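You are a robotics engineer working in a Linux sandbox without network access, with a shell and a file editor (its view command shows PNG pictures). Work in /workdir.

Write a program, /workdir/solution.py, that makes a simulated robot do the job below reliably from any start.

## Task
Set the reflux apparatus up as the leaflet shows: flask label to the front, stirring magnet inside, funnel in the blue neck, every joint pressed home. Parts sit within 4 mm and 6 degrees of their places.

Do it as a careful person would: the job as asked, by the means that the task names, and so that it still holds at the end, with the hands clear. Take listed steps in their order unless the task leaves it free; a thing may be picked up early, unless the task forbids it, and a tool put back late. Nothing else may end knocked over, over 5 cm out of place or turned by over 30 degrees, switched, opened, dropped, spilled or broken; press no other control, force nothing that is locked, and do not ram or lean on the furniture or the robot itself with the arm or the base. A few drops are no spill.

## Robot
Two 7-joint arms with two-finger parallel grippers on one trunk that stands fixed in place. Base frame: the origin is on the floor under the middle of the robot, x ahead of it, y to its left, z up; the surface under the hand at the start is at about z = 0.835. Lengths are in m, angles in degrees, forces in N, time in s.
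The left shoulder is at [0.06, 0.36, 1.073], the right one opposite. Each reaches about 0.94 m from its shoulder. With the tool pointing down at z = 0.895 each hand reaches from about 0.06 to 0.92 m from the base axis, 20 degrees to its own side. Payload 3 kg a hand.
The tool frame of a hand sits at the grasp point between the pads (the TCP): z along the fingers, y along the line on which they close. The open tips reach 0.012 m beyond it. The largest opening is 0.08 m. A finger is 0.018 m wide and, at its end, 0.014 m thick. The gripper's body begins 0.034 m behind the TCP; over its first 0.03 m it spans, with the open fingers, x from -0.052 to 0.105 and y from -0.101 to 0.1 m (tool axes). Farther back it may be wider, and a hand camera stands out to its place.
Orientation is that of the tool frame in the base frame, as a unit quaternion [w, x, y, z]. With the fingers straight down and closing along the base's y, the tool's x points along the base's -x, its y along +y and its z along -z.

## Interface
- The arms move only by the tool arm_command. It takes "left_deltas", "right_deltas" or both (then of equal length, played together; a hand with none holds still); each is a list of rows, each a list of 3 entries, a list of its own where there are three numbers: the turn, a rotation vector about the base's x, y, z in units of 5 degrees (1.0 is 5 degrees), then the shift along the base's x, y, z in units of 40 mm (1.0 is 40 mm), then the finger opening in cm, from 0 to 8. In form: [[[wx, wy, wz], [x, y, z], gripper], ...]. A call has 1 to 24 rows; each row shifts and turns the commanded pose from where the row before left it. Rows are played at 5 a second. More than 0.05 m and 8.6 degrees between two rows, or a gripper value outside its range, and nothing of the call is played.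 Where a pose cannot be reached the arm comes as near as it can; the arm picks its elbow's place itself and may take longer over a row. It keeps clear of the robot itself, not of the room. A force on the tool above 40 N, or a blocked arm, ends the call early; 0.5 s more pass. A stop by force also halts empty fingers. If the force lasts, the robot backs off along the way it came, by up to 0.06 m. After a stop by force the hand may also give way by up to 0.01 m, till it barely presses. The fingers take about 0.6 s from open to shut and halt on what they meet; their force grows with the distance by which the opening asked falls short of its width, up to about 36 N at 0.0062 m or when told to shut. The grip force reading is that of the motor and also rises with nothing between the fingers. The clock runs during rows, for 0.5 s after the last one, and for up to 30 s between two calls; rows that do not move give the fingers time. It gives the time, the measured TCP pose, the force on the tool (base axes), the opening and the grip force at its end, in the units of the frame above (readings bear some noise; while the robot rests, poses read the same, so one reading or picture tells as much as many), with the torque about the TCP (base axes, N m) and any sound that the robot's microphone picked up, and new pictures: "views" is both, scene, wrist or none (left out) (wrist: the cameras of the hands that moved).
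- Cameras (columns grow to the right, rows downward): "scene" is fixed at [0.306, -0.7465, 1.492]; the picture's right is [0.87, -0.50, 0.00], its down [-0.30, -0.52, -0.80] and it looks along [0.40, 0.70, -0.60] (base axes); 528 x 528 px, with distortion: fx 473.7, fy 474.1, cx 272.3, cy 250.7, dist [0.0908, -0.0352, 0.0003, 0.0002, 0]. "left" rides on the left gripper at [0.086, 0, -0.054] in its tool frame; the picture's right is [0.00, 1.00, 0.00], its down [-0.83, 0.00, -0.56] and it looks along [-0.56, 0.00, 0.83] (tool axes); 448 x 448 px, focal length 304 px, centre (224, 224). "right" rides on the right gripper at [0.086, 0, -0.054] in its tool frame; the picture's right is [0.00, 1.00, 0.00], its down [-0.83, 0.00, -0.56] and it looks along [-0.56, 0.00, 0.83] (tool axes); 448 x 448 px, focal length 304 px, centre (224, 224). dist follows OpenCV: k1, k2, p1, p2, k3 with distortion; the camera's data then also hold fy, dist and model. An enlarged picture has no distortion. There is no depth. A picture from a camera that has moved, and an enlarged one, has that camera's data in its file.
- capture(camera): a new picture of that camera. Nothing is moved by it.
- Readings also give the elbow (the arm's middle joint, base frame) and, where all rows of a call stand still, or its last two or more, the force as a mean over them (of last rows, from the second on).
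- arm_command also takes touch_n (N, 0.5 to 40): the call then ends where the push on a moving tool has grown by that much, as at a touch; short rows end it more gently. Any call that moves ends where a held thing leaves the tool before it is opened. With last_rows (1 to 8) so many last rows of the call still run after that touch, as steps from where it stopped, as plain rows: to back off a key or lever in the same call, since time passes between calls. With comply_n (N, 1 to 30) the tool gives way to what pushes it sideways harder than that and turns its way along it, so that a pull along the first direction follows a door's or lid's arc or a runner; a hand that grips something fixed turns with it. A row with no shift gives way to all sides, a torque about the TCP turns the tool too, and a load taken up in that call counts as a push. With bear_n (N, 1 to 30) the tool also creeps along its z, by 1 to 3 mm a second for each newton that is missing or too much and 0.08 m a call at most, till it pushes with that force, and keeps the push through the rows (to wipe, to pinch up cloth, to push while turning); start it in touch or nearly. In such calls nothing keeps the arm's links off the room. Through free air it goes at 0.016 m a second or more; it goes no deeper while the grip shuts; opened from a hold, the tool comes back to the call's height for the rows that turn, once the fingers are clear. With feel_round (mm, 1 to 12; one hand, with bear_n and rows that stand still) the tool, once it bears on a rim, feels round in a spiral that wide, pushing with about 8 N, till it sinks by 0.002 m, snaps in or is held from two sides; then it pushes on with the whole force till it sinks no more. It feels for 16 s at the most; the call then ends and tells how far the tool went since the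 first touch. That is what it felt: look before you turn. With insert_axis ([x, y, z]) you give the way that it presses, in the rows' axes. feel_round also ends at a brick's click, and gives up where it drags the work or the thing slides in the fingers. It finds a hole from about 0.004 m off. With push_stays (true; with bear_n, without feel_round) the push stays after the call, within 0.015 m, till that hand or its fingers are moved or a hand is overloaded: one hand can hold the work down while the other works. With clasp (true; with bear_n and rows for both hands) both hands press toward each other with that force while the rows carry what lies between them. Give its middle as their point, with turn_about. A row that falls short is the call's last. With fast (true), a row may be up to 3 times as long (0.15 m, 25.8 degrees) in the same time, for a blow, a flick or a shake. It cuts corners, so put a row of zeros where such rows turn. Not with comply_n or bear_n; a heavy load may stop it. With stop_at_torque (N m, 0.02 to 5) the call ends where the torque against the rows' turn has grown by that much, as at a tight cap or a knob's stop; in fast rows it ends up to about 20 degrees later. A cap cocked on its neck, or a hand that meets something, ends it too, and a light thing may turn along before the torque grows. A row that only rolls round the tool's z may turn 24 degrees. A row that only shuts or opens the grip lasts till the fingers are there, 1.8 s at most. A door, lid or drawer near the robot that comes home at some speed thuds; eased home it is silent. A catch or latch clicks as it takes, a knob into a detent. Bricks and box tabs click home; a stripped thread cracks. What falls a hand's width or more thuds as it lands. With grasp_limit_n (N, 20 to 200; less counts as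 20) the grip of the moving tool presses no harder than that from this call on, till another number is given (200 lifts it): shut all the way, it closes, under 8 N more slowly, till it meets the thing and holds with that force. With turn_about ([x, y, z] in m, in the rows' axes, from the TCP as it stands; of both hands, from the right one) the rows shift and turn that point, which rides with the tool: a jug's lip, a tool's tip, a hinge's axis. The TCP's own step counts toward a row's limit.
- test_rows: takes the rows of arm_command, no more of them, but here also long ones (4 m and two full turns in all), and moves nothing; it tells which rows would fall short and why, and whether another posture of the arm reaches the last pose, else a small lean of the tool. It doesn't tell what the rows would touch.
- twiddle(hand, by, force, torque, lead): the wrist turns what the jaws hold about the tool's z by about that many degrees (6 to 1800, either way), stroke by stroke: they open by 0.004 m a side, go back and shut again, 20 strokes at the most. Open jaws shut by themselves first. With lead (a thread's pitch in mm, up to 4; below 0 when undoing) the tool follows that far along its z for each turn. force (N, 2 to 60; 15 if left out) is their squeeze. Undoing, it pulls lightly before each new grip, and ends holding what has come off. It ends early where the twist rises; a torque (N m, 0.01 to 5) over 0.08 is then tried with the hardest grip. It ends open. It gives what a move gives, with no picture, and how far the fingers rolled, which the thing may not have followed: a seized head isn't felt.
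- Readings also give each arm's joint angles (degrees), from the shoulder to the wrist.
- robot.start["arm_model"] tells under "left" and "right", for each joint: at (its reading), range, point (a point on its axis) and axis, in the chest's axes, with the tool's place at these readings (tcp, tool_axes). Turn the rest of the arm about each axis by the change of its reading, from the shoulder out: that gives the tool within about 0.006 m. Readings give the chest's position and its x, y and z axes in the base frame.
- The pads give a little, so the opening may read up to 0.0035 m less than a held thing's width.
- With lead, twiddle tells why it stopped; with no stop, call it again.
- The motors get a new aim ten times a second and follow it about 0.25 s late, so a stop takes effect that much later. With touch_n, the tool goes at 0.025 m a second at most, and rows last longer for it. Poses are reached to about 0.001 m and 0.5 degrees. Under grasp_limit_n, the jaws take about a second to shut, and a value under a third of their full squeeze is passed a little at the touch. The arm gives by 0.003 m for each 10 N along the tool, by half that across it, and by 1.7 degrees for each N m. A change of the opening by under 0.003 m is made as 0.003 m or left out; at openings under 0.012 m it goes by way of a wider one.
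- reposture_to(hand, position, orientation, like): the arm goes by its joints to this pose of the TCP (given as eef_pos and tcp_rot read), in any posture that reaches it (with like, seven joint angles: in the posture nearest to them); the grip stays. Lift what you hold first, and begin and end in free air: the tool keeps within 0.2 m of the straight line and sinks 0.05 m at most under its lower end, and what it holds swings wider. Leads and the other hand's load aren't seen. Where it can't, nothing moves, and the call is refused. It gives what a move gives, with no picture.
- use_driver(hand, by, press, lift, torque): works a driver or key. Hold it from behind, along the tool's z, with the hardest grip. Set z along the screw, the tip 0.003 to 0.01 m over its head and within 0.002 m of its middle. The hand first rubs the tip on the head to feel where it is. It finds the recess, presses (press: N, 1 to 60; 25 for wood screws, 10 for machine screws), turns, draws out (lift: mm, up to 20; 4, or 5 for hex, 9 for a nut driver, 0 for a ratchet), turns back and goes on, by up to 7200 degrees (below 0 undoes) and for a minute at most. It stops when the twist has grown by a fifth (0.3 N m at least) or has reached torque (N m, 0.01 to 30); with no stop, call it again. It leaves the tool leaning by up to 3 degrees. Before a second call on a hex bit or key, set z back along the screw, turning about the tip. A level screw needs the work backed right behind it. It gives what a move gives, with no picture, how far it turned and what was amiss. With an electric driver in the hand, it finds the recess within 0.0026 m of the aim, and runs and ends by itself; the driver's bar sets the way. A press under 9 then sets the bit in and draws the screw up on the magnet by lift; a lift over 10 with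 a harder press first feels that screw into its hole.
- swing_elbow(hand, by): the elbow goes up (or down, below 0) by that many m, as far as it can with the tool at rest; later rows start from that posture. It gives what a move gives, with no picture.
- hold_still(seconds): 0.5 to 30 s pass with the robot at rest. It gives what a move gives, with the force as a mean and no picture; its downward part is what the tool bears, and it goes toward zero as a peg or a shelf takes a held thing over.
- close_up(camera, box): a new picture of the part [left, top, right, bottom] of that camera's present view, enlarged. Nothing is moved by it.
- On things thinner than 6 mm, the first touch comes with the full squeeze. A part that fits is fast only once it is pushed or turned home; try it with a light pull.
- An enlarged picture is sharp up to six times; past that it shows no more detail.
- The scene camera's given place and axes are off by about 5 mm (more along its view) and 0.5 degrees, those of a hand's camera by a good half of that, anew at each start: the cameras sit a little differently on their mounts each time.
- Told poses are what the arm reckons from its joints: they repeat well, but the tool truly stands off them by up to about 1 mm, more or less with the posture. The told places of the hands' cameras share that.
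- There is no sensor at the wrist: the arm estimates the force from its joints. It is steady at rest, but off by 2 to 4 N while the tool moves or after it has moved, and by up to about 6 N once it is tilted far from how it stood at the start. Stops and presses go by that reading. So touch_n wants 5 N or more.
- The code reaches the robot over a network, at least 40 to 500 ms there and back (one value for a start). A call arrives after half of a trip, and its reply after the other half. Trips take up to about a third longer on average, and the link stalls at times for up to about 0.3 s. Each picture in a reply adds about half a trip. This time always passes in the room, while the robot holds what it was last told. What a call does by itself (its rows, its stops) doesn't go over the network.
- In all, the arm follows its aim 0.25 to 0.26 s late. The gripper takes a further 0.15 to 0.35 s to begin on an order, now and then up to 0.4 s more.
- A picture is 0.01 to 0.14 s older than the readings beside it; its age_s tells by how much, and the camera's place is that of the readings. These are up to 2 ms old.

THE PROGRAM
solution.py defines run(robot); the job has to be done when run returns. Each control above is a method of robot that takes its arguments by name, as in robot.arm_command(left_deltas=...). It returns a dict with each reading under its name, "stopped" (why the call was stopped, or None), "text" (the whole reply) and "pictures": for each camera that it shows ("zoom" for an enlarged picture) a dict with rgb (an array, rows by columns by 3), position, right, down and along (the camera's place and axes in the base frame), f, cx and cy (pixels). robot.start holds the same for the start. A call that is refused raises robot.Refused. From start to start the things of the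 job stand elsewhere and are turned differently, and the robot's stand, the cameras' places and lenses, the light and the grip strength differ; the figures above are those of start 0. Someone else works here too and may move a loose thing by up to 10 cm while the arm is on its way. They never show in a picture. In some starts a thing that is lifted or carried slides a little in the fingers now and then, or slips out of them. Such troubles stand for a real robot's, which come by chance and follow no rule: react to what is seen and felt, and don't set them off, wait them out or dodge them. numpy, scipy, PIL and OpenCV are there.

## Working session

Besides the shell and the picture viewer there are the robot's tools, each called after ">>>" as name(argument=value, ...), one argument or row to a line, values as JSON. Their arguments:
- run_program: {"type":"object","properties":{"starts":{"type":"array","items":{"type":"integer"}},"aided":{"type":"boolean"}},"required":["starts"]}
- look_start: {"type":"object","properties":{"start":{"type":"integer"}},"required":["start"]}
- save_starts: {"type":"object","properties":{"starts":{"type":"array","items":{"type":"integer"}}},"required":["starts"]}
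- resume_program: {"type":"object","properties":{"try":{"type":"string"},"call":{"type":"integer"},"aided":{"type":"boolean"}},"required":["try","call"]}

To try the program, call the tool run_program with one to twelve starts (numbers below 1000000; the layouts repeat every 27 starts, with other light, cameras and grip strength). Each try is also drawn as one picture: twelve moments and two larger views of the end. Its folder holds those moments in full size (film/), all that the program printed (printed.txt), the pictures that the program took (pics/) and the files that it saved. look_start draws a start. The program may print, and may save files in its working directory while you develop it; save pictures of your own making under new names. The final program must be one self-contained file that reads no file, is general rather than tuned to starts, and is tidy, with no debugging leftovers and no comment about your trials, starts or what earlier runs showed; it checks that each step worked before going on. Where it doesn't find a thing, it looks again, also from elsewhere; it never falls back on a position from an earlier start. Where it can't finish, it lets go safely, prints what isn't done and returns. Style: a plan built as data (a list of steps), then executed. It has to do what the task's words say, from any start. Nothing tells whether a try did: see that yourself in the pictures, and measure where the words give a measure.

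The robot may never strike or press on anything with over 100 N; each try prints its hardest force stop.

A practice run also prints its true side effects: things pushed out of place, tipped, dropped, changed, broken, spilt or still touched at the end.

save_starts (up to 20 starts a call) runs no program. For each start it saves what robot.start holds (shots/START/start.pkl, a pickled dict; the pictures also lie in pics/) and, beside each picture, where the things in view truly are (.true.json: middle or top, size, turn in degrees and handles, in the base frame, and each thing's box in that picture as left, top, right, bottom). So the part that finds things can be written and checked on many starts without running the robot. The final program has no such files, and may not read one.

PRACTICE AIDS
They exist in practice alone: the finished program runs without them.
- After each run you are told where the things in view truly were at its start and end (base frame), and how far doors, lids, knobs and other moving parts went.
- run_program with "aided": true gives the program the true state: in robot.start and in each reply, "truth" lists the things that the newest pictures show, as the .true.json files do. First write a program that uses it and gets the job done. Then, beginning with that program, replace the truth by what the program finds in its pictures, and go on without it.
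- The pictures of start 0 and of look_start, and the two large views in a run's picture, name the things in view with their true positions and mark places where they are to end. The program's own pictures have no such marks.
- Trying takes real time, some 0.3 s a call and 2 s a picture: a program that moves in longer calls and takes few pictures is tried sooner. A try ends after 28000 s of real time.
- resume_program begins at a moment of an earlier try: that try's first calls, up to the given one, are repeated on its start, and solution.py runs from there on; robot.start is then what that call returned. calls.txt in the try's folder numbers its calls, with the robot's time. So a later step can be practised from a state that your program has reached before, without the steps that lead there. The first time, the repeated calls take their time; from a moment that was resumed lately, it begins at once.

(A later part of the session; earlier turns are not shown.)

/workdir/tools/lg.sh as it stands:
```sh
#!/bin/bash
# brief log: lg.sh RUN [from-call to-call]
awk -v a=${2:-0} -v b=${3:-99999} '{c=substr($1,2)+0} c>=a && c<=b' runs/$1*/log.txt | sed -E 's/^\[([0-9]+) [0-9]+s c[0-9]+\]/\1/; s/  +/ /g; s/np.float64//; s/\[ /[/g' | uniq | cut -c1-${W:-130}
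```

>>> run_program(
  starts=[66,67,68,69,70,71,72,73,74,75,76,77],
  aided=true,
)

```text
start 66: the program ran to its end; ended at 1566 s after 1074 calls; force stops 1, the hardest at 40 N; side effects: none; picture: runs/043_start66/film.png
truly, at the start (base frame, m): heating block middle [0.811, -0.207, 0.864], turned -131.0 degrees; stirring magnet middle [0.625, -0.54, 0.868], turned -90.0 degrees; dial thermometer middle [0.901, -0.045, 0.852], turned -19.0 degrees; three-neck flask middle [0.642, -0.036, 0.884], turned -80.0 degrees; thermometer adaptor middle [0.657, -0.143, 0.845], turned -179.0 degrees; rubber sleeve middle [0.614, -0.492, 0.872], turned -85.0 degrees; stem thermometer middle [0.776, 0.151, 0.925], turned -90.0 degrees; dropping funnel middle [0.679, -0.476, 0.849], turned 11.0 degrees; funnel stopper middle [0.834, -0.554, 0.845], turned -32.0 degrees; coil condenser middle [0.601, -0.241, 0.848], turned -102.0 degrees; drying tube middle [0.822, -0.332, 0.847], turned 27.0 degrees; vented bung middle [0.751, -0.064, 0.845], turned -129.0 degrees; bench balance tare key middle [0.703, 0.371, 0.939], slid to -0.0 (shut 0.0, open 0.002)
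truly, at the end (base frame, m): heating block middle [0.638, -0.082, 0.864], turned -91.0 degrees; stirring magnet middle [0.639, -0.081, 0.851], turned -92.0 degrees; dial thermometer middle [0.582, -0.133, 0.886], turned 130.0 degrees; three-neck flask middle [0.639, -0.082, 0.911], turned -90.0 degrees; thermometer adaptor middle [0.639, -0.12, 0.968], turned -59.0 degrees; rubber sleeve middle [0.639, -0.12, 0.992], turned 64.0 degrees; stem thermometer middle [0.639, -0.12, 0.96], turned -138.0 degrees; dropping funnel middle [0.637, -0.044, 1.014], turned -91.0 degrees; funnel stopper middle [0.64, -0.044, 1.08], turned -152.0 degrees; coil condenser middle [0.648, -0.083, 1.035], turned -92.0 degrees; drying tube middle [0.639, -0.082, 1.143], turned -61.0 degrees; vented bung middle [0.639, -0.082, 1.189], turned 149.0 degrees; bench balance tare key middle [0.703, 0.371, 0.939], slid to -0.0 (shut 0.0, open 0.002)
truly, parts that move: bench balance tare key slides from 0 (shut) to 2 (open) mm: -0 at the start, -0 to -0 on the way, -0 at the end; spares drawer slides from 0 (shut) to 350 (open) mm: 0 at the start, 0 to 0 on the way, 0 at the end; weighing drawer slides from 0 (shut) to 350 (open) mm: 0 at the start, 0 to 0 on the way, 0 at the end

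start 67: the program ran to its end; ended at 1633 s after 1067 calls; force stops 0; side effects: none; picture: runs/043_start67/film.png
truly, at the start (base frame, m): heating block middle [0.887, 0.113, 0.864], turned 95.0 degrees; stirring magnet middle [0.625, -0.39, 0.868], turned -90.0 degrees; dial thermometer middle [0.768, 0.377, 0.852], turned 79.0 degrees; three-neck flask middle [0.67, 0.226, 0.884], turned 131.0 degrees; thermometer adaptor middle [0.811, -0.139, 0.845], turned -117.0 degrees; rubber sleeve middle [0.638, -0.327, 0.872], turned -92.0 degrees; stem thermometer middle [0.776, 0.301, 0.925], turned -90.0 degrees; dropping funnel middle [0.75, -0.139, 0.85], turned 71.0 degrees; funnel stopper middle [0.587, -0.028, 0.845], turned -161.0 degrees; coil condenser middle [0.579, -0.144, 0.848], turned -7.0 degrees; drying tube middle [0.806, -0.392, 0.847], turned -111.0 degrees; vented bung middle [0.815, -0.301, 0.845], turned -82.0 degrees; bench balance tare key middle [0.703, 0.521, 0.939], slid to -0.0 (shut 0.0, open 0.002)
truly, at the end (base frame, m): heating block middle [0.657, 0.031, 0.864], turned -91.0 degrees; stirring magnet middle [0.658, 0.033, 0.851], turned -94.0 degrees; dial thermometer middle [0.598, -0.02, 0.886], turned 27.0 degrees; three-neck flask middle [0.658, 0.031, 0.911], turned -90.0 degrees; thermometer adaptor middle [0.658, -0.007, 0.968], turned -15.0 degrees; rubber sleeve middle [0.658, -0.007, 0.992], turned 173.0 degrees; stem thermometer middle [0.658, -0.007, 0.96], turned 81.0 degrees; dropping funnel middle [0.656, 0.069, 1.014], turned -90.0 degrees; funnel stopper middle [0.658, 0.069, 1.08], turned 118.0 degrees; coil condenser middle [0.667, 0.031, 1.035], turned -91.0 degrees; drying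 tube middle [0.658, 0.031, 1.143], turned -80.0 degrees; vented bung middle [0.658, 0.031, 1.189], turned -92.0 degrees; bench balance tare key middle [0.703, 0.521, 0.939], slid to -0.0 (shut 0.0, open 0.002)
truly, parts that move: bench balance tare key slides from 0 (shut) to 2 (open) mm: -0 at the start, -0 to -0 on the way, -0 at the end; spares drawer slides from 0 (shut) to 350 (open) mm: 0 at the start, 0 to 0 on the way, 0 at the end

start 68: the program ran to its end; ended at 1273 s after 768 calls; force stops 1, the hardest at 40 N; side effects: none; picture: runs/043_start68/film.png
truly, at the start (base frame, m): heating block middle [0.807, -0.021, 0.864], turned -118.0 degrees; stirring magnet middle [0.625, -0.44, 0.868], turned -90.0 degrees; dial thermometer middle [0.788, 0.204, 0.852], turned 115.0 degrees; three-neck flask middle [0.692, 0.146, 0.884], turned -175.0 degrees; thermometer adaptor middle [0.578, -0.454, 0.845], turned -29.0 degrees; rubber sleeve middle [0.673, -0.384, 0.845], turned 81.0 degrees; stem thermometer middle [0.776, 0.251, 0.925], turned -90.0 degrees; dropping funnel middle [0.773, -0.145, 0.849], turned 49.0 degrees; funnel stopper middle [0.631, -0.11, 0.845], turned -172.0 degrees; coil condenser middle [0.564, -0.2, 0.848], turned 119.0 degrees; drying tube middle [0.681, -0.324, 0.847], turned 3.0 degrees; vented bung middle [0.705, -0.149, 0.845], turned 136.0 degrees; bench balance tare key middle [0.703, 0.471, 0.939], slid to -0.0 (shut 0.0, open 0.002); leaflet middle [1.014, -0.319, 0.968], turned -90.0 degrees
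truly, at the end (base frame, m): heating block middle [0.694, 0.015, 0.864], turned -107.0 degrees; stirring magnet middle [0.699, 0.014, 0.851], turned 71.0 degrees; dial thermometer middle [0.626, -0.018, 0.886], turned 86.0 degrees; three-neck flask middle [0.697, 0.014, 0.91], turned -109.0 degrees; thermometer adaptor middle [0.685, -0.022, 0.968], turned -139.0 degrees; rubber sleeve middle [0.609, 0.142, 0.845], turned 29.0 degrees; stem thermometer middle [0.776, 0.251, 0.925], turned -90.0 degrees; dropping funnel middle [0.773, -0.145, 0.849], turned 49.0 degrees; funnel stopper middle [0.631, -0.11, 0.845], turned -172.0 degrees; coil condenser middle [0.564, -0.2, 0.848], turned 119.0 degrees; drying tube middle [0.688, -0.324, 0.847], turned 3.0 degrees; vented bung middle [0.705, -0.149, 0.845], turned 136.0 degrees
truly, parts that move: bench balance tare key slides from 0 (shut) to 2 (open) mm: -0 at the start, -0 to -0 on the way, -0 at the end; weighing drawer slides from 0 (shut) to 350 (open) mm: 0 at the start, 0 to 0 on the way, 0 at the end; spares drawer slides from 0 (shut) to 350 (open) mm: 0 at the start, 0 to 0 on the way, 0 at the end
Not done, because the sleeve does not snap home: sleeve onto

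start 69: the program ran to its end; ended at 1831 s after 1037 calls; force stops 1, the hardest at 40 N; side effects: rfx dial on the floor; picture: runs/043_start69/film.png
truly, at the start (base frame, m): heating block middle [0.661, -0.177, 0.864], turned 108.0 degrees; stirring magnet middle [0.625, -0.54, 0.868], turned -90.0 degrees; dial thermometer middle [0.833, -0.262, 0.845], turned -180.0 degrees; three-neck flask middle [0.643, 0.029, 0.902], turned -49.0 degrees; thermometer adaptor middle [0.796, -0.356, 0.845], turned -61.0 degrees; rubber sleeve middle [0.623, -0.494, 0.872], turned -75.0 degrees; stem thermometer middle [0.776, 0.151, 0.925], turned -90.0 degrees; dropping funnel middle [0.733, -0.36, 0.917], turned -90.0 degrees; funnel stopper middle [0.925, -0.537, 0.845], turned 71.0 degrees; coil condenser middle [0.812, -0.08, 0.848], turned 174.0 degrees; drying tube middle [0.665, -0.393, 0.847], turned -84.0 degrees; vented bung middle [0.822, -0.473, 0.845], turned -124.0 degrees; bench balance tare key middle [0.703, 0.371, 0.939], slid to -0.0 (shut 0.0, open 0.002)
truly, at the end (base frame, m): heating block middle [0.644, -0.072, 0.864], turned -99.0 degrees; stirring magnet middle [0.645, -0.073, 0.851], turned -88.0 degrees; three-neck flask middle [0.646, -0.073, 0.911], turned -89.0 degrees; thermometer adaptor middle [0.646, -0.111, 0.968], turned -60.0 degrees; rubber sleeve middle [0.646, -0.111, 0.992], turned 176.0 degrees; stem thermometer middle [0.646, -0.111, 0.96], turned -33.0 degrees; dropping funnel middle [0.643, -0.035, 1.014], turned -91.0 degrees; funnel stopper middle [0.645, -0.035, 1.08], turned -160.0 degrees; coil condenser middle [0.655, -0.073, 1.035], turned -89.0 degrees; drying tube middle [0.646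, -0.073, 1.143], turned -62.0 degrees; vented bung middle [0.646, -0.073, 1.189], turned -138.0 degrees; bench balance tare key middle [0.703, 0.371, 0.939], slid to -0.0 (shut 0.0, open 0.002)
truly, parts that move: bench balance tare key slides from 0 (shut) to 2 (open) mm: -0 at the start, -0 to -0 on the way, -0 at the end; weighing drawer slides from 0 (shut) to 350 (open) mm: 0 at the start, 0 to 0 on the way, 0 at the end; spares drawer slides from 0 (shut) to 350 (open) mm: 0 at the start, 0 to 0 on the way, -0 at the end

start 70: the program ran to its end; ended at 1664 s after 1092 calls; force stops 0; side effects: rfx adaptor on the floor; picture: runs/043_start70/film.png
truly, at the start (base frame, m): heating block middle [0.787, -0.068, 0.864], turned 167.0 degrees; stirring magnet middle [0.636, -0.458, 0.868], turned 127.0 degrees; dial thermometer middle [0.602, 0.23, 0.852], turned -129.0 degrees; three-neck flask middle [0.715, 0.149, 0.902], turned -95.0 degrees; thermometer adaptor middle [0.671, 0.015, 0.845], turned -94.0 degrees; rubber sleeve middle [0.614, -0.413, 0.872], turned -87.0 degrees; stem thermometer middle [0.776, 0.251, 0.925], turned -90.0 degrees; dropping funnel middle [0.738, -0.365, 0.903], turned 80.0 degrees; funnel stopper middle [0.66, -0.338, 0.845], turned -72.0 degrees; coil condenser middle [0.589, -0.13, 0.848], turned -161.0 degrees; drying tube middle [0.803, -0.188, 0.847], turned 1.0 degrees; vented bung middle [0.615, 0.021, 0.845], turned 9.0 degrees; bench balance tare key middle [0.703, 0.471, 0.939], slid to -0.0 (shut 0.0, open 0.002); bench balance middle [0.83, 0.555, 0.918], turned -90.0 degrees
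truly, at the end (base frame, m): heating block middle [0.759, -0.021, 0.864], turned -92.0 degrees; stirring magnet middle [0.752, -0.009, 0.851], turned -143.0 degrees; dial thermometer middle [0.701, -0.071, 0.886], turned 89.0 degrees; three-neck flask middle [0.76, -0.021, 0.911], turned -91.0 degrees; thermometer adaptor middle [0.234, 0.086, 0.023], turned -40.0 degrees; rubber sleeve middle [0.614, -0.413, 0.872], turned -87.0 degrees; stem thermometer middle [0.776, 0.251, 0.925], turned -90.0 degrees; dropping funnel middle [0.741, -0.364, 0.903], turned 91.0 degrees; funnel stopper middle [0.66, -0.338, 0.845], turned -72.0 degrees; coil condenser middle [0.589, -0.13, 0.848], turned -161.0 degrees; drying tube middle [0.835, -0.409, 0.847], turned 180.0 degrees; vented bung middle [0.615, 0.021, 0.845], turned 9.0 degrees; bench balance tare key middle [0.703, 0.471, 0.939], slid to -0.0 (shut 0.0, open 0.002)
truly, parts that move: bench balance tare key slides from 0 (shut) to 2 (open) mm: -0 at the start, -0 to -0 on the way, -0 at the end; weighing drawer slides from 0 (shut) to 350 (open) mm: 0 at the start, 0 to 0 on the way, 0 at the end; spares drawer slides from 0 (shut) to 350 (open) mm: 0 at the start, 0 to 0 on the way, 0 at the end
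Not done, because the adaptor is not to be found: adaptor in

start 71: the program ran to its end; ended at 3144 s after 1512 calls; force stops 3, the hardest at 40 N; side effects: none; picture: runs/043_start71/film.png
truly, at the start (base frame, m): heating block middle [0.777, -0.047, 0.864], turned 57.0 degrees; stirring magnet middle [0.614, -0.401, 0.868], turned -65.0 degrees; dial thermometer middle [0.71, 0.36, 0.852], turned 63.0 degrees; three-neck flask middle [0.679, 0.164, 0.884], turned -5.0 degrees; thermometer adaptor middle [0.827, -0.356, 0.845], turned -18.0 degrees; rubber sleeve middle [0.617, -0.319, 0.872], turned 27.0 degrees; stem thermometer middle [0.776, 0.301, 0.925], turned -90.0 degrees; dropping funnel middle [0.733, -0.21, 0.917], turned -90.0 degrees; funnel stopper middle [0.652, -0.011, 0.845], turned 56.0 degrees; coil condenser middle [0.68, -0.274, 0.848], turned 0.0 degrees; drying tube middle [0.781, -0.396, 0.847], turned 86.0 degrees; vented bung middle [0.611, 0.054, 0.845], turned 142.0 degrees; bench balance tare key middle [0.703, 0.521, 0.939], slid to -0.0 (shut 0.0, open 0.002)
truly, at the end (base frame, m): heating block middle [0.736, 0.014, 0.864], turned -95.0 degrees; dial thermometer middle [0.677, -0.033, 0.886], turned -103.0 degrees; three-neck flask middle [0.738, 0.014, 0.911], turned -95.0 degrees; thermometer adaptor middle [0.827, -0.356, 0.845], turned -18.0 degrees; dropping funnel middle [0.738, -0.135, 0.863], turned 151.0 degrees; funnel stopper middle [0.612, 0.39, 0.847], turned 5.0 degrees; coil condenser middle [0.658, -0.089, 0.847], turned 31.0 degrees; drying tube middle [0.781, -0.396, 0.847], turned 86.0 degrees
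truly, parts that move: bench balance tare key slides from 0 (shut) to 2 (open) mm: -0 at the start, -0 to -0 on the way, -0 at the end; spares drawer slides from 0 (shut) to 350 (open) mm: 0 at the start, 0 to 0 on the way, 0 at the end; weighing drawer slides from 0 (shut) to 350 (open) mm: 0 at the start, 0 to 0 on the way, 0 at the end
Not done, because something is in the way at the condenser:

start 72: the program ran to its end; ended at 1426 s after 922 calls; force stops 0; side effects: none; picture: runs/043_start72/film.png
truly, at the start (base frame, m): heating block middle [0.577, -0.244, 0.864], turned 106.0 degrees; stirring magnet middle [0.575, -0.59, 0.868], turned -90.0 degrees; dial thermometer middle [0.618, 0.183, 0.852], turned -84.0 degrees; three-neck flask middle [0.592, -0.038, 0.902], turned -96.0 degrees; thermometer adaptor middle [0.795, -0.46, 0.845], turned -66.0 degrees; rubber sleeve middle [0.566, -0.544, 0.872], turned -85.0 degrees; stem thermometer middle [0.726, 0.101, 0.925], turned -90.0 degrees; dropping funnel middle [0.683, -0.41, 0.917], turned -90.0 degrees; funnel stopper middle [0.707, -0.335, 0.845], turned -49.0 degrees; coil condenser middle [0.792, -0.252, 0.848], turned 150.0 degrees; drying tube middle [0.721, -0.246, 0.847], turned -179.0 degrees; vented bung middle [0.784, -0.394, 0.845], turned 49.0 degrees
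truly, at the end (base frame, m): heating block middle [0.648, -0.193, 0.864], turned -91.0 degrees; dial thermometer middle [0.591, -0.245, 0.886], turned 93.0 degrees; three-neck flask middle [0.65, -0.193, 0.911], turned -91.0 degrees; thermometer adaptor middle [0.649, -0.231, 0.968], turned -122.0 degrees; rubber sleeve middle [0.649, -0.231, 0.992], turned 120.0 degrees; stem thermometer middle [0.649, -0.231, 0.96], turned 91.0 degrees; dropping funnel middle [0.647, -0.155, 1.014], turned -90.0 degrees; funnel stopper middle [0.65, -0.155, 1.08], turned -120.0 degrees; coil condenser middle [0.659, -0.193, 1.035], turned -92.0 degrees; drying tube middle [0.65, -0.193, 1.143], turned -57.0 degrees; vented bung middle [0.65, -0.193, 1.189], turned -159.0 degrees
truly, parts that move: bench balance tare key slides from 0 (shut) to 2 (open) mm: -0 at the start, -0 to -0 on the way, -0 at the end; spares drawer slides from 0 (shut) to 350 (open) mm: 0 at the start, 0 to 0 on the way, 0 at the end

start 73: the program ran to its end; ended at 1874 s after 1104 calls; force stops 0; side effects: rfx dial on the floor; picture: runs/043_start73/film.png
truly, at the start (base frame, m): heating block middle [0.787, -0.058, 0.864], turned 23.0 degrees; stirring magnet middle [0.625, -0.39, 0.868], turned -90.0 degrees; dial thermometer middle [0.797, 0.098, 0.852], turned -88.0 degrees; three-neck flask middle [0.648, 0.168, 0.884], turned -8.0 degrees; thermometer adaptor middle [0.678, -0.297, 0.845], turned -116.0 degrees; rubber sleeve middle [0.615, -0.35, 0.872], turned -85.0 degrees; stem thermometer middle [0.776, 0.301, 0.925], turned -90.0 degrees; dropping funnel middle [0.733, -0.21, 0.917], turned -90.0 degrees; funnel stopper middle [0.811, -0.334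, 0.845], turned -120.0 degrees; coil condenser middle [0.561, -0.152, 0.848], turned -178.0 degrees; drying tube middle [0.832, -0.249, 0.847], turned -9.0 degrees; vented bung middle [0.58, 0.038, 0.845], turned 166.0 degrees; bench balance tare key middle [0.703, 0.521, 0.939], slid to -0.0 (shut 0.0, open 0.002); leaflet middle [0.993, -0.225, 0.968], turned -89.0 degrees
truly, at the end (base frame, m): heating block middle [0.655, 0.005, 0.864], turned -77.0 degrees; stirring magnet middle [0.625, -0.39, 0.868], turned -90.0 degrees; dial thermometer middle [0.265, 0.239, 0.01], turned -103.0 degrees; three-neck flask middle [0.657, 0.006, 0.911], turned -91.0 degrees; thermometer adaptor middle [0.678, -0.297, 0.845], turned -116.0 degrees; rubber sleeve middle [0.615, -0.35, 0.872], turned -85.0 degrees; stem thermometer middle [0.776, 0.301, 0.925], turned -90.0 degrees; dropping funnel middle [0.733, -0.21, 0.917], turned -90.0 degrees; funnel stopper middle [0.811, -0.334, 0.845], turned -120.0 degrees; coil condenser middle [0.561, -0.152, 0.848], turned -178.0 degrees; drying tube middle [0.832, -0.249, 0.847], turned -9.0 degrees; vented bung middle [0.609, 0.39, 0.845], turned -177.0 degrees; bench balance tare key middle [0.703, 0.521, 0.939], slid to -0.0 (shut 0.0, open 0.002)
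truly, parts that move: bench balance tare key slides from 0 (shut) to 2 (open) mm: -0 at the start, -0 to -0 on the way, -0 at the end; spares drawer slides from 0 (shut) to 350 (open) mm: 0 at the start, 0 to 0 on the way, 0 at the end; weighing drawer slides from 0 (shut) to 350 (open) mm: 0 at the start, 0 to 0 on the way, 0 at the end
Not done, because the dial is not to be found: dial thermome

start 74: the program ran to its end; ended at 1437 s after 1023 calls; force stops 0; side effects: none; picture: runs/043_start74/film.png
truly, at the start (base frame, m): heating block middle [0.834, -0.076, 0.864], turned 176.0 degrees; stirring magnet middle [0.625, -0.54, 0.868], turned -90.0 degrees; dial thermometer middle [0.71, 0.191, 0.852], turned -100.0 degrees; three-neck flask middle [0.681, -0.002, 0.902], turned -74.0 degrees; thermometer adaptor middle [0.838, -0.225, 0.845], turned 141.0 degrees; rubber sleeve middle [0.636, -0.491, 0.872], turned -93.0 degrees; stem thermometer middle [0.776, 0.151, 0.925], turned -90.0 degrees; dropping funnel middle [0.733, -0.36, 0.917], turned -90.0 degrees; funnel stopper middle [0.831, -0.547, 0.845], turned -33.0 degrees; coil condenser middle [0.571, -0.462, 0.848], turned 2.0 degrees; drying tube middle [0.688, -0.464, 0.847], turned 95.0 degrees; vented bung middle [0.699, -0.172, 0.845], turned 2.0 degrees; bench balance tare key middle [0.703, 0.371, 0.939], slid to -0.0 (shut 0.0, open 0.002)
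truly, at the end (base frame, m): heating block middle [0.679, -0.182, 0.864], turned -94.0 degrees; stirring magnet middle [0.667, -0.181, 0.851], turned -159.0 degrees; dial thermometer middle [0.62, -0.229, 0.886], turned -178.0 degrees; three-neck flask middle [0.68, -0.182, 0.911], turned -90.0 degrees; thermometer adaptor middle [0.68, -0.22, 0.968], turned -131.0 degrees; rubber sleeve middle [0.68, -0.22, 0.992], turned -67.0 degrees; stem thermometer middle [0.68, -0.22, 0.96], turned 156.0 degrees; dropping funnel middle [0.678, -0.144, 1.014], turned -89.0 degrees; funnel stopper middle [0.681, -0.144, 1.08], turned -131.0 degrees; coil condenser middle [0.689, -0.182, 1.035], turned -92.0 degrees; drying tube middle [0.68, -0.182, 1.143], turned -146.0 degrees; vented bung middle [0.68, -0.182, 1.189], turned 179.0 degrees; bench balance tare key middle [0.703, 0.371, 0.939], slid to -0.0 (shut 0.0, open 0.002)
truly, parts that move: bench balance tare key slides from 0 (shut) to 2 (open) mm: -0 at the start, -0 to -0 on the way, -0 at the end; spares drawer slides from 0 (shut) to 350 (open) mm: 0 at the start, 0 to 0 on the way, 0 at the end; weighing drawer slides from 0 (shut) to 350 (open) mm: 0 at the start, 0 to 0 on the way, 0 at the end

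start 75: the program ran to its end; ended at 1793 s after 1049 calls; force stops 0; side effects: none; picture: runs/043_start75/film.png
truly, at the start (base frame, m): heating block middle [0.688, -0.211, 0.864], turned -24.0 degrees; stirring magnet middle [0.575, -0.59, 0.868], turned -90.0 degrees; dial thermometer middle [0.753, -0.032, 0.852], turned -67.0 degrees; three-neck flask middle [0.573, -0.04, 0.902], turned -80.0 degrees; thermometer adaptor middle [0.804, -0.438, 0.845], turned -60.0 degrees; rubber sleeve middle [0.571, -0.545, 0.872], turned -90.0 degrees; stem thermometer middle [0.726, 0.101, 0.925], turned -90.0 degrees; dropping funnel middle [0.698, -0.342, 0.849], turned -104.0 degrees; funnel stopper middle [0.631, -0.488, 0.845], turned 168.0 degrees; coil condenser middle [0.799, -0.605, 0.851], turned 133.0 degrees; drying tube middle [0.559, -0.266, 0.847], turned 46.0 degrees; vented bung middle [0.727, -0.553, 0.845], turned -61.0 degrees; bench balance tare key middle [0.653, 0.321, 0.939], slid to -0.0 (shut 0.0, open 0.002); bench balance middle [0.78, 0.405, 0.918], turned -90.0 degrees
truly, at the end (base frame, m): heating block middle [0.701, -0.135, 0.864], turned -90.0 degrees; dial thermometer middle [0.645, -0.186, 0.886], turned 115.0 degrees; three-neck flask middle [0.703, -0.135, 0.911], turned -91.0 degrees; thermometer adaptor middle [0.702, -0.173, 0.968], turned -80.0 degrees; rubber sleeve middle [0.702, -0.173, 0.992], turned 48.0 degrees; stem thermometer middle [0.702, -0.173, 0.96], turned -152.0 degrees; dropping funnel middle [0.701, -0.097, 1.014], turned -91.0 degrees; funnel stopper middle [0.703, -0.097, 1.08], turned -140.0 degrees; coil condenser middle [0.712, -0.135, 1.035], turned -90.0 degrees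; drying tube middle [0.703, -0.135, 1.143], turned -132.0 degrees; vented bung middle [0.703, -0.135, 1.189], turned -23.0 degrees; bench balance tare key middle [0.653, 0.321, 0.939], slid to -0.0 (shut 0.0, open 0.002)
truly, parts that move: bench balance tare key slides from 0 (shut) to 2 (open) mm: -0 at the start, -0 to -0 on the way, -0 at the end; weighing drawer slides from 0 (shut) to 350 (open) mm: 0 at the start, 0 to 0 on the way, 0 at the end; spares drawer slides from 0 (shut) to 350 (open) mm: 0 at the start, 0 to 0 on the way, 0 at the end

start 76: the program ran to its end; ended at 1405 s after 934 calls; force stops 0; side effects: none; picture: runs/043_start76/film.png
truly, at the start (base frame, m): heating block middle [0.764, -0.023, 0.864], turned -93.0 degrees; stirring magnet middle [0.625, -0.39, 0.868], turned -90.0 degrees; dial thermometer middle [0.879, 0.158, 0.852], turned -45.0 degrees; three-neck flask middle [0.641, 0.196, 0.884], turned 102.0 degrees; thermometer adaptor middle [0.583, -0.143, 0.845], turned -180.0 degrees; rubber sleeve middle [0.628, -0.334, 0.872], turned -81.0 degrees; stem thermometer middle [0.776, 0.301, 0.925], turned -90.0 degrees; dropping funnel middle [0.578, -0.287, 0.861], turned 125.0 degrees; funnel stopper middle [0.595, -0.059, 0.845], turned 94.0 degrees; coil condenser middle [0.702, -0.136, 0.848], turned 83.0 degrees; drying tube middle [0.778, -0.353, 0.847], turned -90.0 degrees; vented bung middle [0.624, 0.002, 0.845], turned -32.0 degrees; bench balance tare key middle [0.703, 0.521, 0.939], slid to -0.0 (shut 0.0, open 0.002)
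truly, at the end (base frame, m): heating block middle [0.756, 0.043, 0.864], turned -90.0 degrees; stirring magnet middle [0.747, 0.023, 0.851], turned 153.0 degrees; dial thermometer middle [0.7, -0.008, 0.886], turned 65.0 degrees; three-neck flask middle [0.757, 0.043, 0.911], turned -89.0 degrees; thermometer adaptor middle [0.758, 0.005, 0.968], turned -109.0 degrees; rubber sleeve middle [0.758, 0.005, 0.992], turned -17.0 degrees; stem thermometer middle [0.758, 0.005, 0.96], turned -179.0 degrees; dropping funnel middle [0.755, 0.081, 1.014], turned -91.0 degrees; funnel stopper middle [0.757, 0.081, 1.08], turned 107.0 degrees; coil condenser middle [0.766, 0.043, 1.035], turned -90.0 degrees; drying tube middle [0.757, 0.043, 1.143], turned -110.0 degrees; vented bung middle [0.757, 0.043, 1.189], turned -148.0 degrees; bench balance tare key middle [0.703, 0.521, 0.939], slid to -0.0 (shut 0.0, open 0.002)
truly, parts that move: bench balance tare key slides from 0 (shut) to 2 (open) mm: -0 at the start, -0 to -0 on the way, -0 at the end; spares drawer slides from 0 (shut) to 350 (open) mm: 0 at the start, 0 to 0 on the way, 0 at the end; weighing drawer slides from 0 (shut) to 350 (open) mm: 0 at the start, 0 to 0 on the way, 0 at the end

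start 77: the program ran to its end; ended at 1950 s after 1113 calls; force stops 0; side effects: none; picture: runs/043_start77/film.png
truly, at the start (base frame, m): heating block middle [0.881, 0.113, 0.864], turned -54.0 degrees; stirring magnet middle [0.625, -0.39, 0.868], turned -90.0 degrees; dial thermometer middle [0.688, 0.022, 0.844], turned 108.0 degrees; three-neck flask middle [0.657, 0.144, 0.884], turned -40.0 degrees; thermometer adaptor middle [0.799, -0.397, 0.845], turned 41.0 degrees; rubber sleeve middle [0.636, -0.34, 0.872], turned -90.0 degrees; stem thermometer middle [0.776, 0.301, 0.925], turned -90.0 degrees; dropping funnel middle [0.733, -0.21, 0.917], turned -90.0 degrees; funnel stopper middle [0.694, -0.26, 0.845], turned 65.0 degrees; coil condenser middle [0.754, -0.103, 0.848], turned 39.0 degrees; drying tube middle [0.577, -0.309, 0.847], turned -161.0 degrees; vented bung middle [0.841, -0.232, 0.845], turned -66.0 degrees; bench balance tare key middle [0.703, 0.521, 0.939], slid to -0.0 (shut 0.0, open 0.002); leaflet middle [0.998, -0.26, 0.968], turned -87.0 degrees
truly, at the end (base frame, m): heating block middle [0.721, -0.025, 0.864], turned -90.0 degrees; stirring magnet middle [0.722, -0.025, 0.851], turned 91.0 degrees; dial thermometer middle [0.665, -0.077, 0.886], turned -153.0 degrees; three-neck flask middle [0.722, -0.025, 0.911], turned -90.0 degrees; thermometer adaptor middle [0.723, -0.063, 0.968], turned -110.0 degrees; rubber sleeve middle [0.723, -0.063, 0.992], turned -13.0 degrees; stem thermometer middle [0.723, -0.063, 0.96], turned -177.0 degrees; dropping funnel middle [0.72, 0.013, 1.014], turned -89.0 degrees; funnel stopper middle [0.722, 0.013, 1.08], turned 173.0 degrees; coil condenser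 middle [0.732, -0.025, 1.035], turned -91.0 degrees; drying tube middle [0.723, -0.025, 1.143], turned -176.0 degrees; vented bung middle [0.723, -0.025, 1.189], turned -99.0 degrees; bench balance tare key middle [0.703, 0.521, 0.939], slid to -0.0 (shut 0.0, open 0.002)
truly, parts that move: bench balance tare key slides from 0 (shut) to 2 (open) mm: -0 at the start, -0 to -0 on the way, -0 at the end; weighing drawer slides from 0 (shut) to 350 (open) mm: 0 at the start, 0 to 0 on the way, 0 at the end; spares drawer slides from 0 (shut) to 350 (open) mm: 0 at the start, 0 to 0 on the way, 0 at the end
```

```bash
cd /workdir; for s in 66 67 68 69 70 71 72 73 74 75 76 77; do echo "== $s $(grep END runs/043_start$s/log.txt)"; grep -E '!!|40 N|thud' runs/043_start$s/log.txt | cut -c1-110 | head -24; done
```

```text
== 66 [1074 1566s c288] END real 2663s open 0 rss 287
[486 754s c200] !! NoWay the left hand finds no free way
[651 995s c220]   STOP arm_command stopped in row 3 ( on the tool passed its limit at 40 N (the readings are f
== 67 [1067 1632s c295] END real 2643s open 0 rss 295
[238 437s c139] !! Replan the plan no longer fits
[526 851s c202] !! NoWay the left hand finds no free way
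== 68 [768 1273s c247] END real 2578s open 1 rss 299
[338 535s c183]   HEARD thud
[421 665s c200]   STOP arm_command stopped in row 3 ( on the tool passed its limit at 40 N (the readings are f
[474 776s c216] !! Trouble the sleeve does not go into the adaptor
[498 838s c219] !! Trouble the sleeve does not go into the adaptor
[531 911s c220] !! Trouble the sleeve does not go into the adaptor
[585 1007s c226] !! Trouble the sleeve does not go into the adaptor
[616 1074s c231] !! Trouble the sleeve does not go into the adaptor
[641 1102s c235] !! Replan the plan no longer fits
[681 1159s c238] !! Trouble the sleeve does not snap home
[726 1211s c240] !! Trouble the sleeve does not snap home
[726 1211s c240] !! Not done, because the sleeve does not snap home: sleeve onto the adaptor; stem thermometer
== 69 [1037 1831s c355] END real 2929s open 0 rss 295
[89 197s c121] !! Trouble the flask is not where it was
[326 646s c215]   HEARD thud
[699 1281s c301]   HEARD thud, thud, thud, thud
[844 1510s c327]   STOP arm_command stopped in row 2 ( on the tool passed its limit at 40 N (the readings are 
== 70 [1092 1664s c343] END real 2509s open 0 rss 293
[469 801s c238] !! NoWay the left hand finds no free way
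[550 909s c260] !! Trouble the adaptor has slipped out of the fingers
[551 911s c260]   HEARD thud, thud
[652 1042s c278] !! Trouble the adaptor is not to be found
[725 1144s c290] !! Trouble the adaptor is not to be found
[801 1248s c302] !! Trouble the adaptor is not to be found
[872 1349s c314] !! Trouble the adaptor is not to be found
[944 1449s c325] !! Trouble the adaptor is not to be found
[1015 1546s c336] !! Trouble the adaptor is not to be found
[1088 1652s c343] !! Trouble the adaptor is not to be found
[1088 1652s c343] !! Not done, because the adaptor is not to be found: adaptor into the red neck; sleeve onto 
== 71 [1512 3144s c885] END real 3937s open 0 rss 299
[272 539s c167] !! Replan the plan no longer fits
[444 887s c251] !! Trouble the dial has slipped out of the fingers
[574 1111s c279] !! Trouble the magnet is not where it was
[660 1300s c330]   STOP arm_command stopped in row 4 ( on the tool passed its limit at 40 N (the readings are 
[684 1354s c338]   STOP arm_command stopped in row 3 ( on the tool passed its limit at 40 N (the readings are 
[716 1424s c360] !! Replan the plan no longer fits
[768 1555s c406] !! Replan the plan no longer fits
[788 1603s c420]   STOP arm_command stopped in row 3 ( on the tool passed its limit at 40 N (the readings are 
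[820 1664s c432] !! Replan the plan no longer fits
[1028 2117s c579] !! Trouble the condenser cannot be taken in a fitting grasp
[1028 2117s c584] !! Hemmed the fingers cannot get at the magnet
[1127 2290s c608]   HEARD thud
[1139 2302s c612] !! Trouble the magnet has slipped out of the fingers
[1233 2471s c637] !! Replan the plan no longer fits
[1318 2679s c702] !! Replan the plan no longer fits
[1337 2729s c723] !! Trouble something is in the way at the condenser
[1365 2798s c751] !! Replan the plan no longer fits
[1381 2829s c755] !! Replan the plan no longer fits
[1393 2856s c764] !! Trouble something is in the way at the condenser
[1414 2917s c805] !! Replan the plan no longer fits
[1435 2966s c821] !! Trouble something is in the way at the condenser
[1466 3046s c857] !! Replan the plan no longer fits
[1486 3095s c876] !! Replan the plan no longer fits
[1507 3136s c885] !! Trouble something is in the way at the condenser
== 72 [922 1426s c254] END real 2536s open 0 rss 296
[319 550s c167]   HEARD thud
== 73 [1104 1874s c427] END real 2669s open 0 rss 292
[233 453s c173] !! Replan the plan no longer fits
[346 646s c202]   HEARD thud, thud
[347 646s c202] !! Trouble the dial is not where it was
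[477 853s c251] !! Trouble the dial is not to be found
[582 1025s c282] !! Trouble the dial is not to be found
[685 1190s c308] !! Trouble the dial is not to be found
[799 1370s c346] !! Trouble the dial is not to be found
[913 1561s c383] !! Trouble the dial is not to be found
[1027 1743s c411] !! Trouble the dial is not to be found
[1100 1851s c427] !! Trouble the dial is not to be found
[1100 1851s c427] !! Not done, because the dial is not to be found: dial thermometer into the block's well; st
== 74 [1023 1437s c281] END real 2585s open 0 rss 299
[357 555s c179]   HEARD thud
== 75 [1049 1793s c286] END real 2799s open 0 rss 297
[321 585s c157]   HEARD thud
== 76 [934 1405s c271] END real 2408s open 0 rss 307
[313 502s c167]   HEARD thud
== 77 [1113 1950s c325] END real 3010s open 0 rss 292
[1000 1748s c307] !! Replan the plan no longer fits
```

```bash
cd /workdir && W=150 tools/lg.sh 043_start73 225 350; echo; W=150 tools/lg.sh 043_start69 680 705
```

```text
233 refit flask q0.40 0.2mm 0.6d err[-1 0 0]
233 refit flask q0.43 0.1mm 0.4d err[-1 0 0]
233 refit flask q0.59 0.2mm 5.2d err[-1 0 0]
233 refit flask q0.56 0.8mm 3.1d err[-1 0 0]
233 refit flask q0.46 0.2mm 1.7d err[-1 0 0]
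233 refit flask q0.42 0.2mm 0.6d err[-1 0 0]
233 search flask 3 q0.59 m0.36 [650.2 193. 885.7] [-0.87 0.5 -0.04] -120 err[-1 0 0]
233 !! Replan the plan no longer fits
233 take flask right tilt63 cost0.19 key(False, 12, (75.0)) open50
246 refit flask q0.64 2.1mm 0.9d err[-2 1 -1]
246 refit flask q0.62 2.0mm 1.0d err[-2 1 -1]
246 refit flask q0.52 0.4mm 0.8d err[-2 0 0]
246 refit flask q0.54 0.5mm 1.0d err[-2 0 0]
246 refit flask q0.62 0.1mm 5.7d err[-2 1 0]
246 refit flask q0.63 0.0mm 5.9d err[-2 1 0]
246 refit flask q0.47 0.5mm 1.2d err[-2 0 0]
246 refit flask q0.45 0.6mm 0.7d err[-2 0 0]
249 refit flask q0.63 0.3mm 0.1d err[-2 1 -1]
249 refit flask q0.63 0.4mm 0.1d err[-2 1 -1]
249 refit flask q0.48 0.4mm 1.3d err[-2 1 0]
249 refit flask q0.51 0.4mm 0.9d err[-2 1 0]
249 refit flask q0.63 0.1mm 5.8d err[-2 1 -1]
249 refit flask q0.64 0.0mm 5.9d err[-2 1 -1]
249 refit flask q0.46 0.5mm 2.1d err[-2 0 0]
249 refit flask q0.42 0.5mm 0.9d err[-2 0 0]
251 refit flask q0.66 0.4mm 0.1d err[-2 1 0]
251 refit flask q0.68 1.2mm 0.7d err[-1 1 0]
251 refit flask q0.48 0.3mm 0.7d err[-2 1 0]
251 refit flask q0.53 0.3mm 0.8d err[-2 1 0]
251 refit flask q0.54 0.1mm 0.4d err[-2 1 0]
251 refit flask q0.50 0.2mm 0.4d err[-2 1 0]
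251 refit flask q0.44 1.1mm 0.5d err[-1 1 1]
251 refit flask q0.41 1.1mm 0.6d err[-1 1 1]
254 rolled flask q0.50>0.63 18.2d
254 held flask q0.63 tip [-0.4 18.6 -59.9] 31.5d w28.1 err[0 1 -2]
273 host block q0.67 [0.61 0.74] [-0.2 -0.1 0.2] 0.7d
274 held flask q0.59 tip [-0.1 0.3 -0.7] 0.4d w27.8 err[0 0 0] yaw-0
275 lined right tilt2 cost0.00 keyNone open52
280 sunk tip-seat [-0.1 0.4 37.7] 0.3d w27.8
281 gw 31.7 tip-seat [0.2 0.5 6.4] 0.3d dF [1.6 0.6 1.4] F [2.6 -0.4 -0.1] M [-0.21 0.25 0.11] w27.8
282 gw 5.4 tip-seat [0.2 0.7 1.5] 0.2d dF [-0.4 0.5 2.2] F [0.6 -0.5 0.7] M [-0.09 0.07 0.12] w27.8
282 inserted tip-seat [0.2 0.7 1.5] 0.2d
283 gw 2.0 tip-seat [0.2 0.7 1.4] 0.2d dF [0.1 0.8 6.1] F [1.1 -0.2 4.6] M [-0.13 0.1 0.13] w27.8
284 gw 2.0 tip-seat [0.3 0.8 1.3] 0.2d dF [-0.5 0.4 9.8] F [0.5 -0.6 8.3] M [-0.18 0.17 0.13] w27.8
285 gw 1.3 tip-seat [0.4 0.9 1.3] 0.2d dF [-1.2 -0.2 13.2] F [-0.2 -1.2 11.7] M [-0.21 0.24 0.13] w27.8
286 gw 1.3 tip-seat [0.5 0.9 1.3] 0.1d dF [-1.9 -1.1 14.4] F [-0.9 -2.1 12.9] M [-0.14 0.24 0.12] w27.8
287 gw 1.3 tip-seat [0.6 0.8 1.2] 0.2d dF [-1. -0.3 15.8] F [0. -1.3 14.3] M [-0.1 0.19 0.13] w27.8
288 gw 1.3 tip-seat [0.5 0.7 1.2] 0.2d dF [-0.7 -0.2 17.3] F [0.3 -1.2 15.8] M [-0.1 0.23 0.13] w27.8
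289 gw 1.3 tip-seat [0.8 0.8 1.2] 0.3d dF [-0.6 -0.6 20.3] F [0.4 -1.6 18.8] M [-0.16 0.26 0.16] w27.8
290 gw 1.3 tip-seat [0.5 0.8 1.1] 0.2d dF [-1.2 -0.9 22. ] F [-0.2 -1.9 20.5] M [-0.16 0.29 0.16] w27.8
291 gw 1.3 tip-seat [0.8 0.8 1. ] 0.3d dF [-1. -2. 23.7] F [0. -3. 22.2] M [-0.14 0.23 0.15] w27.8
292 HEARD snap
292 gw 1.3 tip-seat [0.9 0.7 -0. ] 0.4d dF [1.6 1. 23.2] F [2.6 0. 21.7] M [-0.19 0.37 0.1 ] w28.1
293 pressed [1] locked 1 set() tip-seat [0.7 0.6 -0.1] 0.3d
296 STEP dial thermometer into the block's well
296 take dial left tilt2 cost0.28 key(False, 33, 0) open52
309 refit dial q0.84 0.3mm 0.5d err[0 -1 1]
309 refit dial q0.43 2.4mm 0.3d err[-14 -1 1]
309 refit dial q0.43 1.4mm 0.5d err[12 -1 1]
311 refit dial q0.82 0.7mm 0.2d err[0 -1 1]
311 refit dial q0.40 2.2mm 0.5d err[-14 -1 1]
311 refit dial q0.41 1.3mm 0.8d err[12 -1 2]
313 refit dial q0.70 1.0mm 1.2d err[0 0 1]
313 refit dial q0.68 10.7mm 1.2d err[0 0 1]
313 refit dial q0.25 1.9mm 1.0d err[12 0 2]
316 held dial q0.80 tip [-0.9 0.8 1.8] 1.3d w30.3 err[-1 0 2]
336 host block q0.52 [0.59 0.37 0.66 0.34] [0.2 0.5 -0.9] 1.8d
337 held dial q0.64 tip [2.5 0.8 -0.5] 1.5d w30.3 err[0 0 -1]
338 lined left tilt90 cost0.00 keyNone open52
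341 sunk tip-seat [0.4 0.2 35. ] 0.2d w30.3
342 gw 29.0 tip-seat [-0.4 0.3 6. ] 0.2d dF [0.8 -0.1 -0.8] F [0.4 -4.6 7.7] M [-0.22 0.79 0.81] w30.3
343 gw 5.0 tip-seat [-0.4 0.2 1. ] 0.2d dF [0.4 0.5 -0.8] F [0. -4. 7.7] M [-0.2 0.84 0.65] w30.3
343 inserted tip-seat [-0.4 0.2 1. ] 0.2d
346 HEARD thud, thud
347 refit dial q0.21 7.8mm 0.3d err[329 -239 872]
347 refit dial q0.09 5.1mm 2.8d err[333 -233 883]
347 refit dial q0.19 2.1mm 2.4d err[336 -238 865]
347 refit dial q0.21 8.7mm 0.1d err[328 -239 873]
347 refit dial q0.19 4.1mm 8.9d err[333 -234 883]
347 refit dial q0.22 8.3mm 11.5d err[337 -238 872]
347 !! Trouble the dial is not where it was

686 host flask q0.75 [0.77 0.71 0.75 0.73] [0. 0.2 0.1] 0.0d
687 held funnel q0.61 tip [0.5 -0.1 0.1] 0.3d w19.2 err[0 1 0] yaw+2
688 lined right tilt45 cost0.00 keyNone open41
691 sunk tip-seat [-0.2 0.1 23.3] 0.2d w19.2
692 gw 17.3 tip-seat [-0.3 -0.2 6.1] 0.2d dF [-0.6 1.5 0.9] F [-1.3 2. 0.5] M [-0.06 -0.08 0.08] w19.2
693 gw 5.1 tip-seat [0.2 -0.3 2. ] 0.3d dF [-0.7 0.6 3.3] F [-1.4 1.1 2.9] M [0.07 -0.03 0.03] w19.2
693 inserted tip-seat [0.2 -0.3 2. ] 0.3d
694 gw 2.0 tip-seat [0.4 -0.5 1.9] 0.2d dF [-0.9 0.1 2.5] F [-1.6 1.2 6.5] M [0.05 0.04 0.02] w19.2
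695 gw 2.0 tip-seat [0.4 -0.5 1.8] 0.3d dF [-0.2 0. 3.4] F [-0.9 1.5 9.6] M [0.04 -0.02 0.04] w19.2
696 gw 1.3 tip-seat [0.6 -0.3 1.8] 0.5d dF [-1.1 0.1 3.7] F [-1.8 1.8 11.7] M [0.04 0.06 0.04] w19.2
697 gw 1.3 tip-seat [0.6 -0.5 1.8] 0.4d dF [-0.6 -0.7 3.7] F [-1.3 1.2 13. ] M [0.09 0.01 0.03] w19.2
698 HEARD snap
698 gw 1.3 tip-seat [0.5 0.3 0.9] 0.4d dF [-0.9 0. 5. ] F [-1.7 2.1 15.1] M [0.05 0.08 0.03] w19.2
699 HEARD thud, thud, thud, thud
699 pressed [1] locked 5 set() tip-seat [0.4 0.3 0.9] 0.2d
702 STEP stopper into the funnel
702 take stopper right tilt31 cost0.92 key(False, 107, 0) open43
```

```bash
cd /workdir && W=150 tools/lg.sh 043_start70 505 560; echo; W=150 tools/lg.sh 043_start68 395 480
```

```text
506 host flask q0.60 [0.63 0.63 0.58 0.44] [-0.1 -0.2 -0.1] 0.1d
507 held magnet q0.48 tip [-1.6 0.4 -0.6] 3.7d w8.4 err[-2 0 1]
519 host flask q0.59 [0.56 0.42 0.63 0.63] [0.2 0.7 0.2] 0.0d
520 held magnet q0.52 tip [1.3 0.2 0.1] 2.5d w8.4 err[0 0 1]
521 lined right tilt12 cost0.17 keyNone open30
526 sunk tip-seat [-0.2 0. 2.2] 0.2d w8.4
526 inserted tip-seat [-0.2 0. 2.2] 0.2d
529 changed 0.063
532 STEP adaptor into the red neck
532 take adaptor right tilt15 cost0.31 key(False, 73, 0) open41
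543 refit adaptor q0.78 2.4mm 0.5d err[1 0 2]
543 refit adaptor q0.59 3.3mm 1.1d err[2 0 2]
546 refit adaptor q0.80 0.2mm 0.2d err[1 0 2]
546 refit adaptor q0.57 1.0mm 1.0d err[2 0 2]
548 refit adaptor q0.66 0.7mm 0.5d err[2 0 2]
548 refit adaptor q0.41 1.6mm 2.0d err[0 0 1]
550 STOP arm_command stopped in row 7 (thing left the tool {'right': [1.1, -0.6, 0.6]}
550 !! Trouble the adaptor has slipped out of the fingers
551 HEARD thud, thud

395 gw 1.3 tip-seat [0.4 0.3 0.9] 0.6d dF [0.8 0.7 3.9] F [3.3 -1.2 11.6] M [0.26 -0.08 0.4 ] w18.7
396 gw 1.3 tip-seat [0.5 0.6 0.9] 0.6d dF [-2. 1. 5.3] F [0.5 -1.2 13.9] M [0.25 -0.02 0.4 ] w18.7
397 gw 1.3 tip-seat [0.4 0.6 0.8] 0.7d dF [0.2 1.1 5.4] F [2.7 -1.5 15.4] M [0.29 -0.1 0.42] w18.7
398 HEARD snap
398 gw 1.3 tip-seat [0.3 0.4 -0.2] 0.6d dF [-2.8 -0.6 7.5] F [-0.4 -3.5 18.4] M [0.21 0.1 0.23] w18.7
399 pressed [1] locked 2 set() tip-seat [0.2 0.3 -0.2] 0.2d
402 STEP sleeve onto the adaptor
402 nudge sleeve right 1.88 14 28.0mm 15.0d
414 refit sleeve q0.48 0.8mm 1.7d err[-2 1 1]
414 refit sleeve q0.36 0.7mm 1.3d err[-2 1 1]
414 refit sleeve q0.20 3.1mm 12.6d err[1 2 1]
414 refit sleeve q0.26 3.0mm 11.7d err[1 2 1]
414 refit sleeve q0.15 2.5mm 0.1d err[-2 2 0]
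414 refit sleeve q0.13 2.5mm 0.1d err[-2 2 0]
414 refit sleeve q0.48 0.9mm 1.8d err[-2 1 1]
414 refit sleeve q0.36 0.8mm 1.4d err[-2 1 1]
414 refit sleeve q0.19 3.1mm 8.7d err[1 2 1]
414 refit sleeve q0.27 3.1mm 11.7d err[1 2 1]
414 refit sleeve q0.16 2.5mm 0.1d err[-2 2 0]
414 refit sleeve q0.13 2.5mm 0.1d err[-2 2 0]
421 STOP arm_command stopped in row 3 ( on the tool passed its limit at 40 N (the readings are from after the stop) {'right': [0.1, -0.7, 1.4]}
436 search sleeve 3 q0.65 m0.65 [673.5 -392.9 847.7] [-0.84 -0.51 0.16] 107 err[-2 0 3]
436 take sleeve right tilt9 cost1.18 key(False, 35, 0) open28
441 refit sleeve q0.57 1.0mm 12.6d err[-2 -1 3]
441 refit sleeve q0.39 2.1mm 2.7d err[-3 -1 4]
441 refit sleeve q0.28 3.7mm 3.2d err[2 1 1]
441 refit sleeve q0.28 3.7mm 3.1d err[2 1 1]
441 refit sleeve q0.42 1.4mm 21.6d err[-2 -1 2]
441 refit sleeve q0.32 1.3mm 20.9d err[-2 -1 2]
444 refit sleeve q0.55 2.8mm 3.3d err[-1 0 0]
444 refit sleeve q0.45 2.9mm 2.7d err[-1 0 0]
444 refit sleeve q0.26 4.3mm 8.9d err[1 2 1]
444 refit sleeve q0.26 4.3mm 8.8d err[1 2 1]
444 refit sleeve q0.33 3.2mm 3.3d err[-1 0 0]
444 refit sleeve q0.29 3.2mm 3.3d err[-1 0 0]
446 refit sleeve q0.31 1.8mm 0.2d err[-2 -1 0]
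446 refit sleeve q0.39 1.9mm 0.6d err[-3 -1 1]
446 refit sleeve q0.23 3.3mm 6.1d err[2 1 1]
446 refit sleeve q0.23 3.3mm 6.0d err[2 1 1]
446 refit sleeve q0.23 1.7mm 0.3d err[0 -1 0]
446 refit sleeve q0.14 1.6mm 0.2d err[0 -1 0]
446 refit sleeve q0.31 2.0mm 0.3d err[-3 -1 1]
446 refit sleeve q0.39 2.1mm 0.7d err[-3 -1 1]
446 refit sleeve q0.22 3.8mm 6.5d err[2 1 1]
446 refit sleeve q0.22 3.8mm 6.4d err[2 1 1]
446 refit sleeve q0.23 1.6mm 0.3d err[0 -1 0]
446 refit sleeve q0.14 1.6mm 0.2d err[0 -1 0]
464 host adaptor q0.90 [0.9 0.9] [-0.3 -0. -0.3] 0.0d
464 held sleeve q0.56 tip [0.7 0.3 -0.6] 0.5d w15.6 err[0 0 -1]
465 lined right tilt89 cost0.54 keyNone open38
470 sunk tip-seat [0.2 0.4 10.4] 0.4d w15.6
471 STOP arm_command stopped in row 3 ( TOUCH {'right': [2.9, 0.2, -0.9]}
471 gw 9.4 tip-seat [0.3 0.1 7.4] 0.6d dF [0.2 -0.1 0.8] F [2.9 0.2 -0.9] M [0.17 0.08 0.13] w15.6
472 felt tip-seat [1.4 -3.3 7.6] 1.1d
473 felt tip-seat [3. -5.1 7.5] 0.9d
474 !! Trouble the sleeve does not go into the adaptor
```

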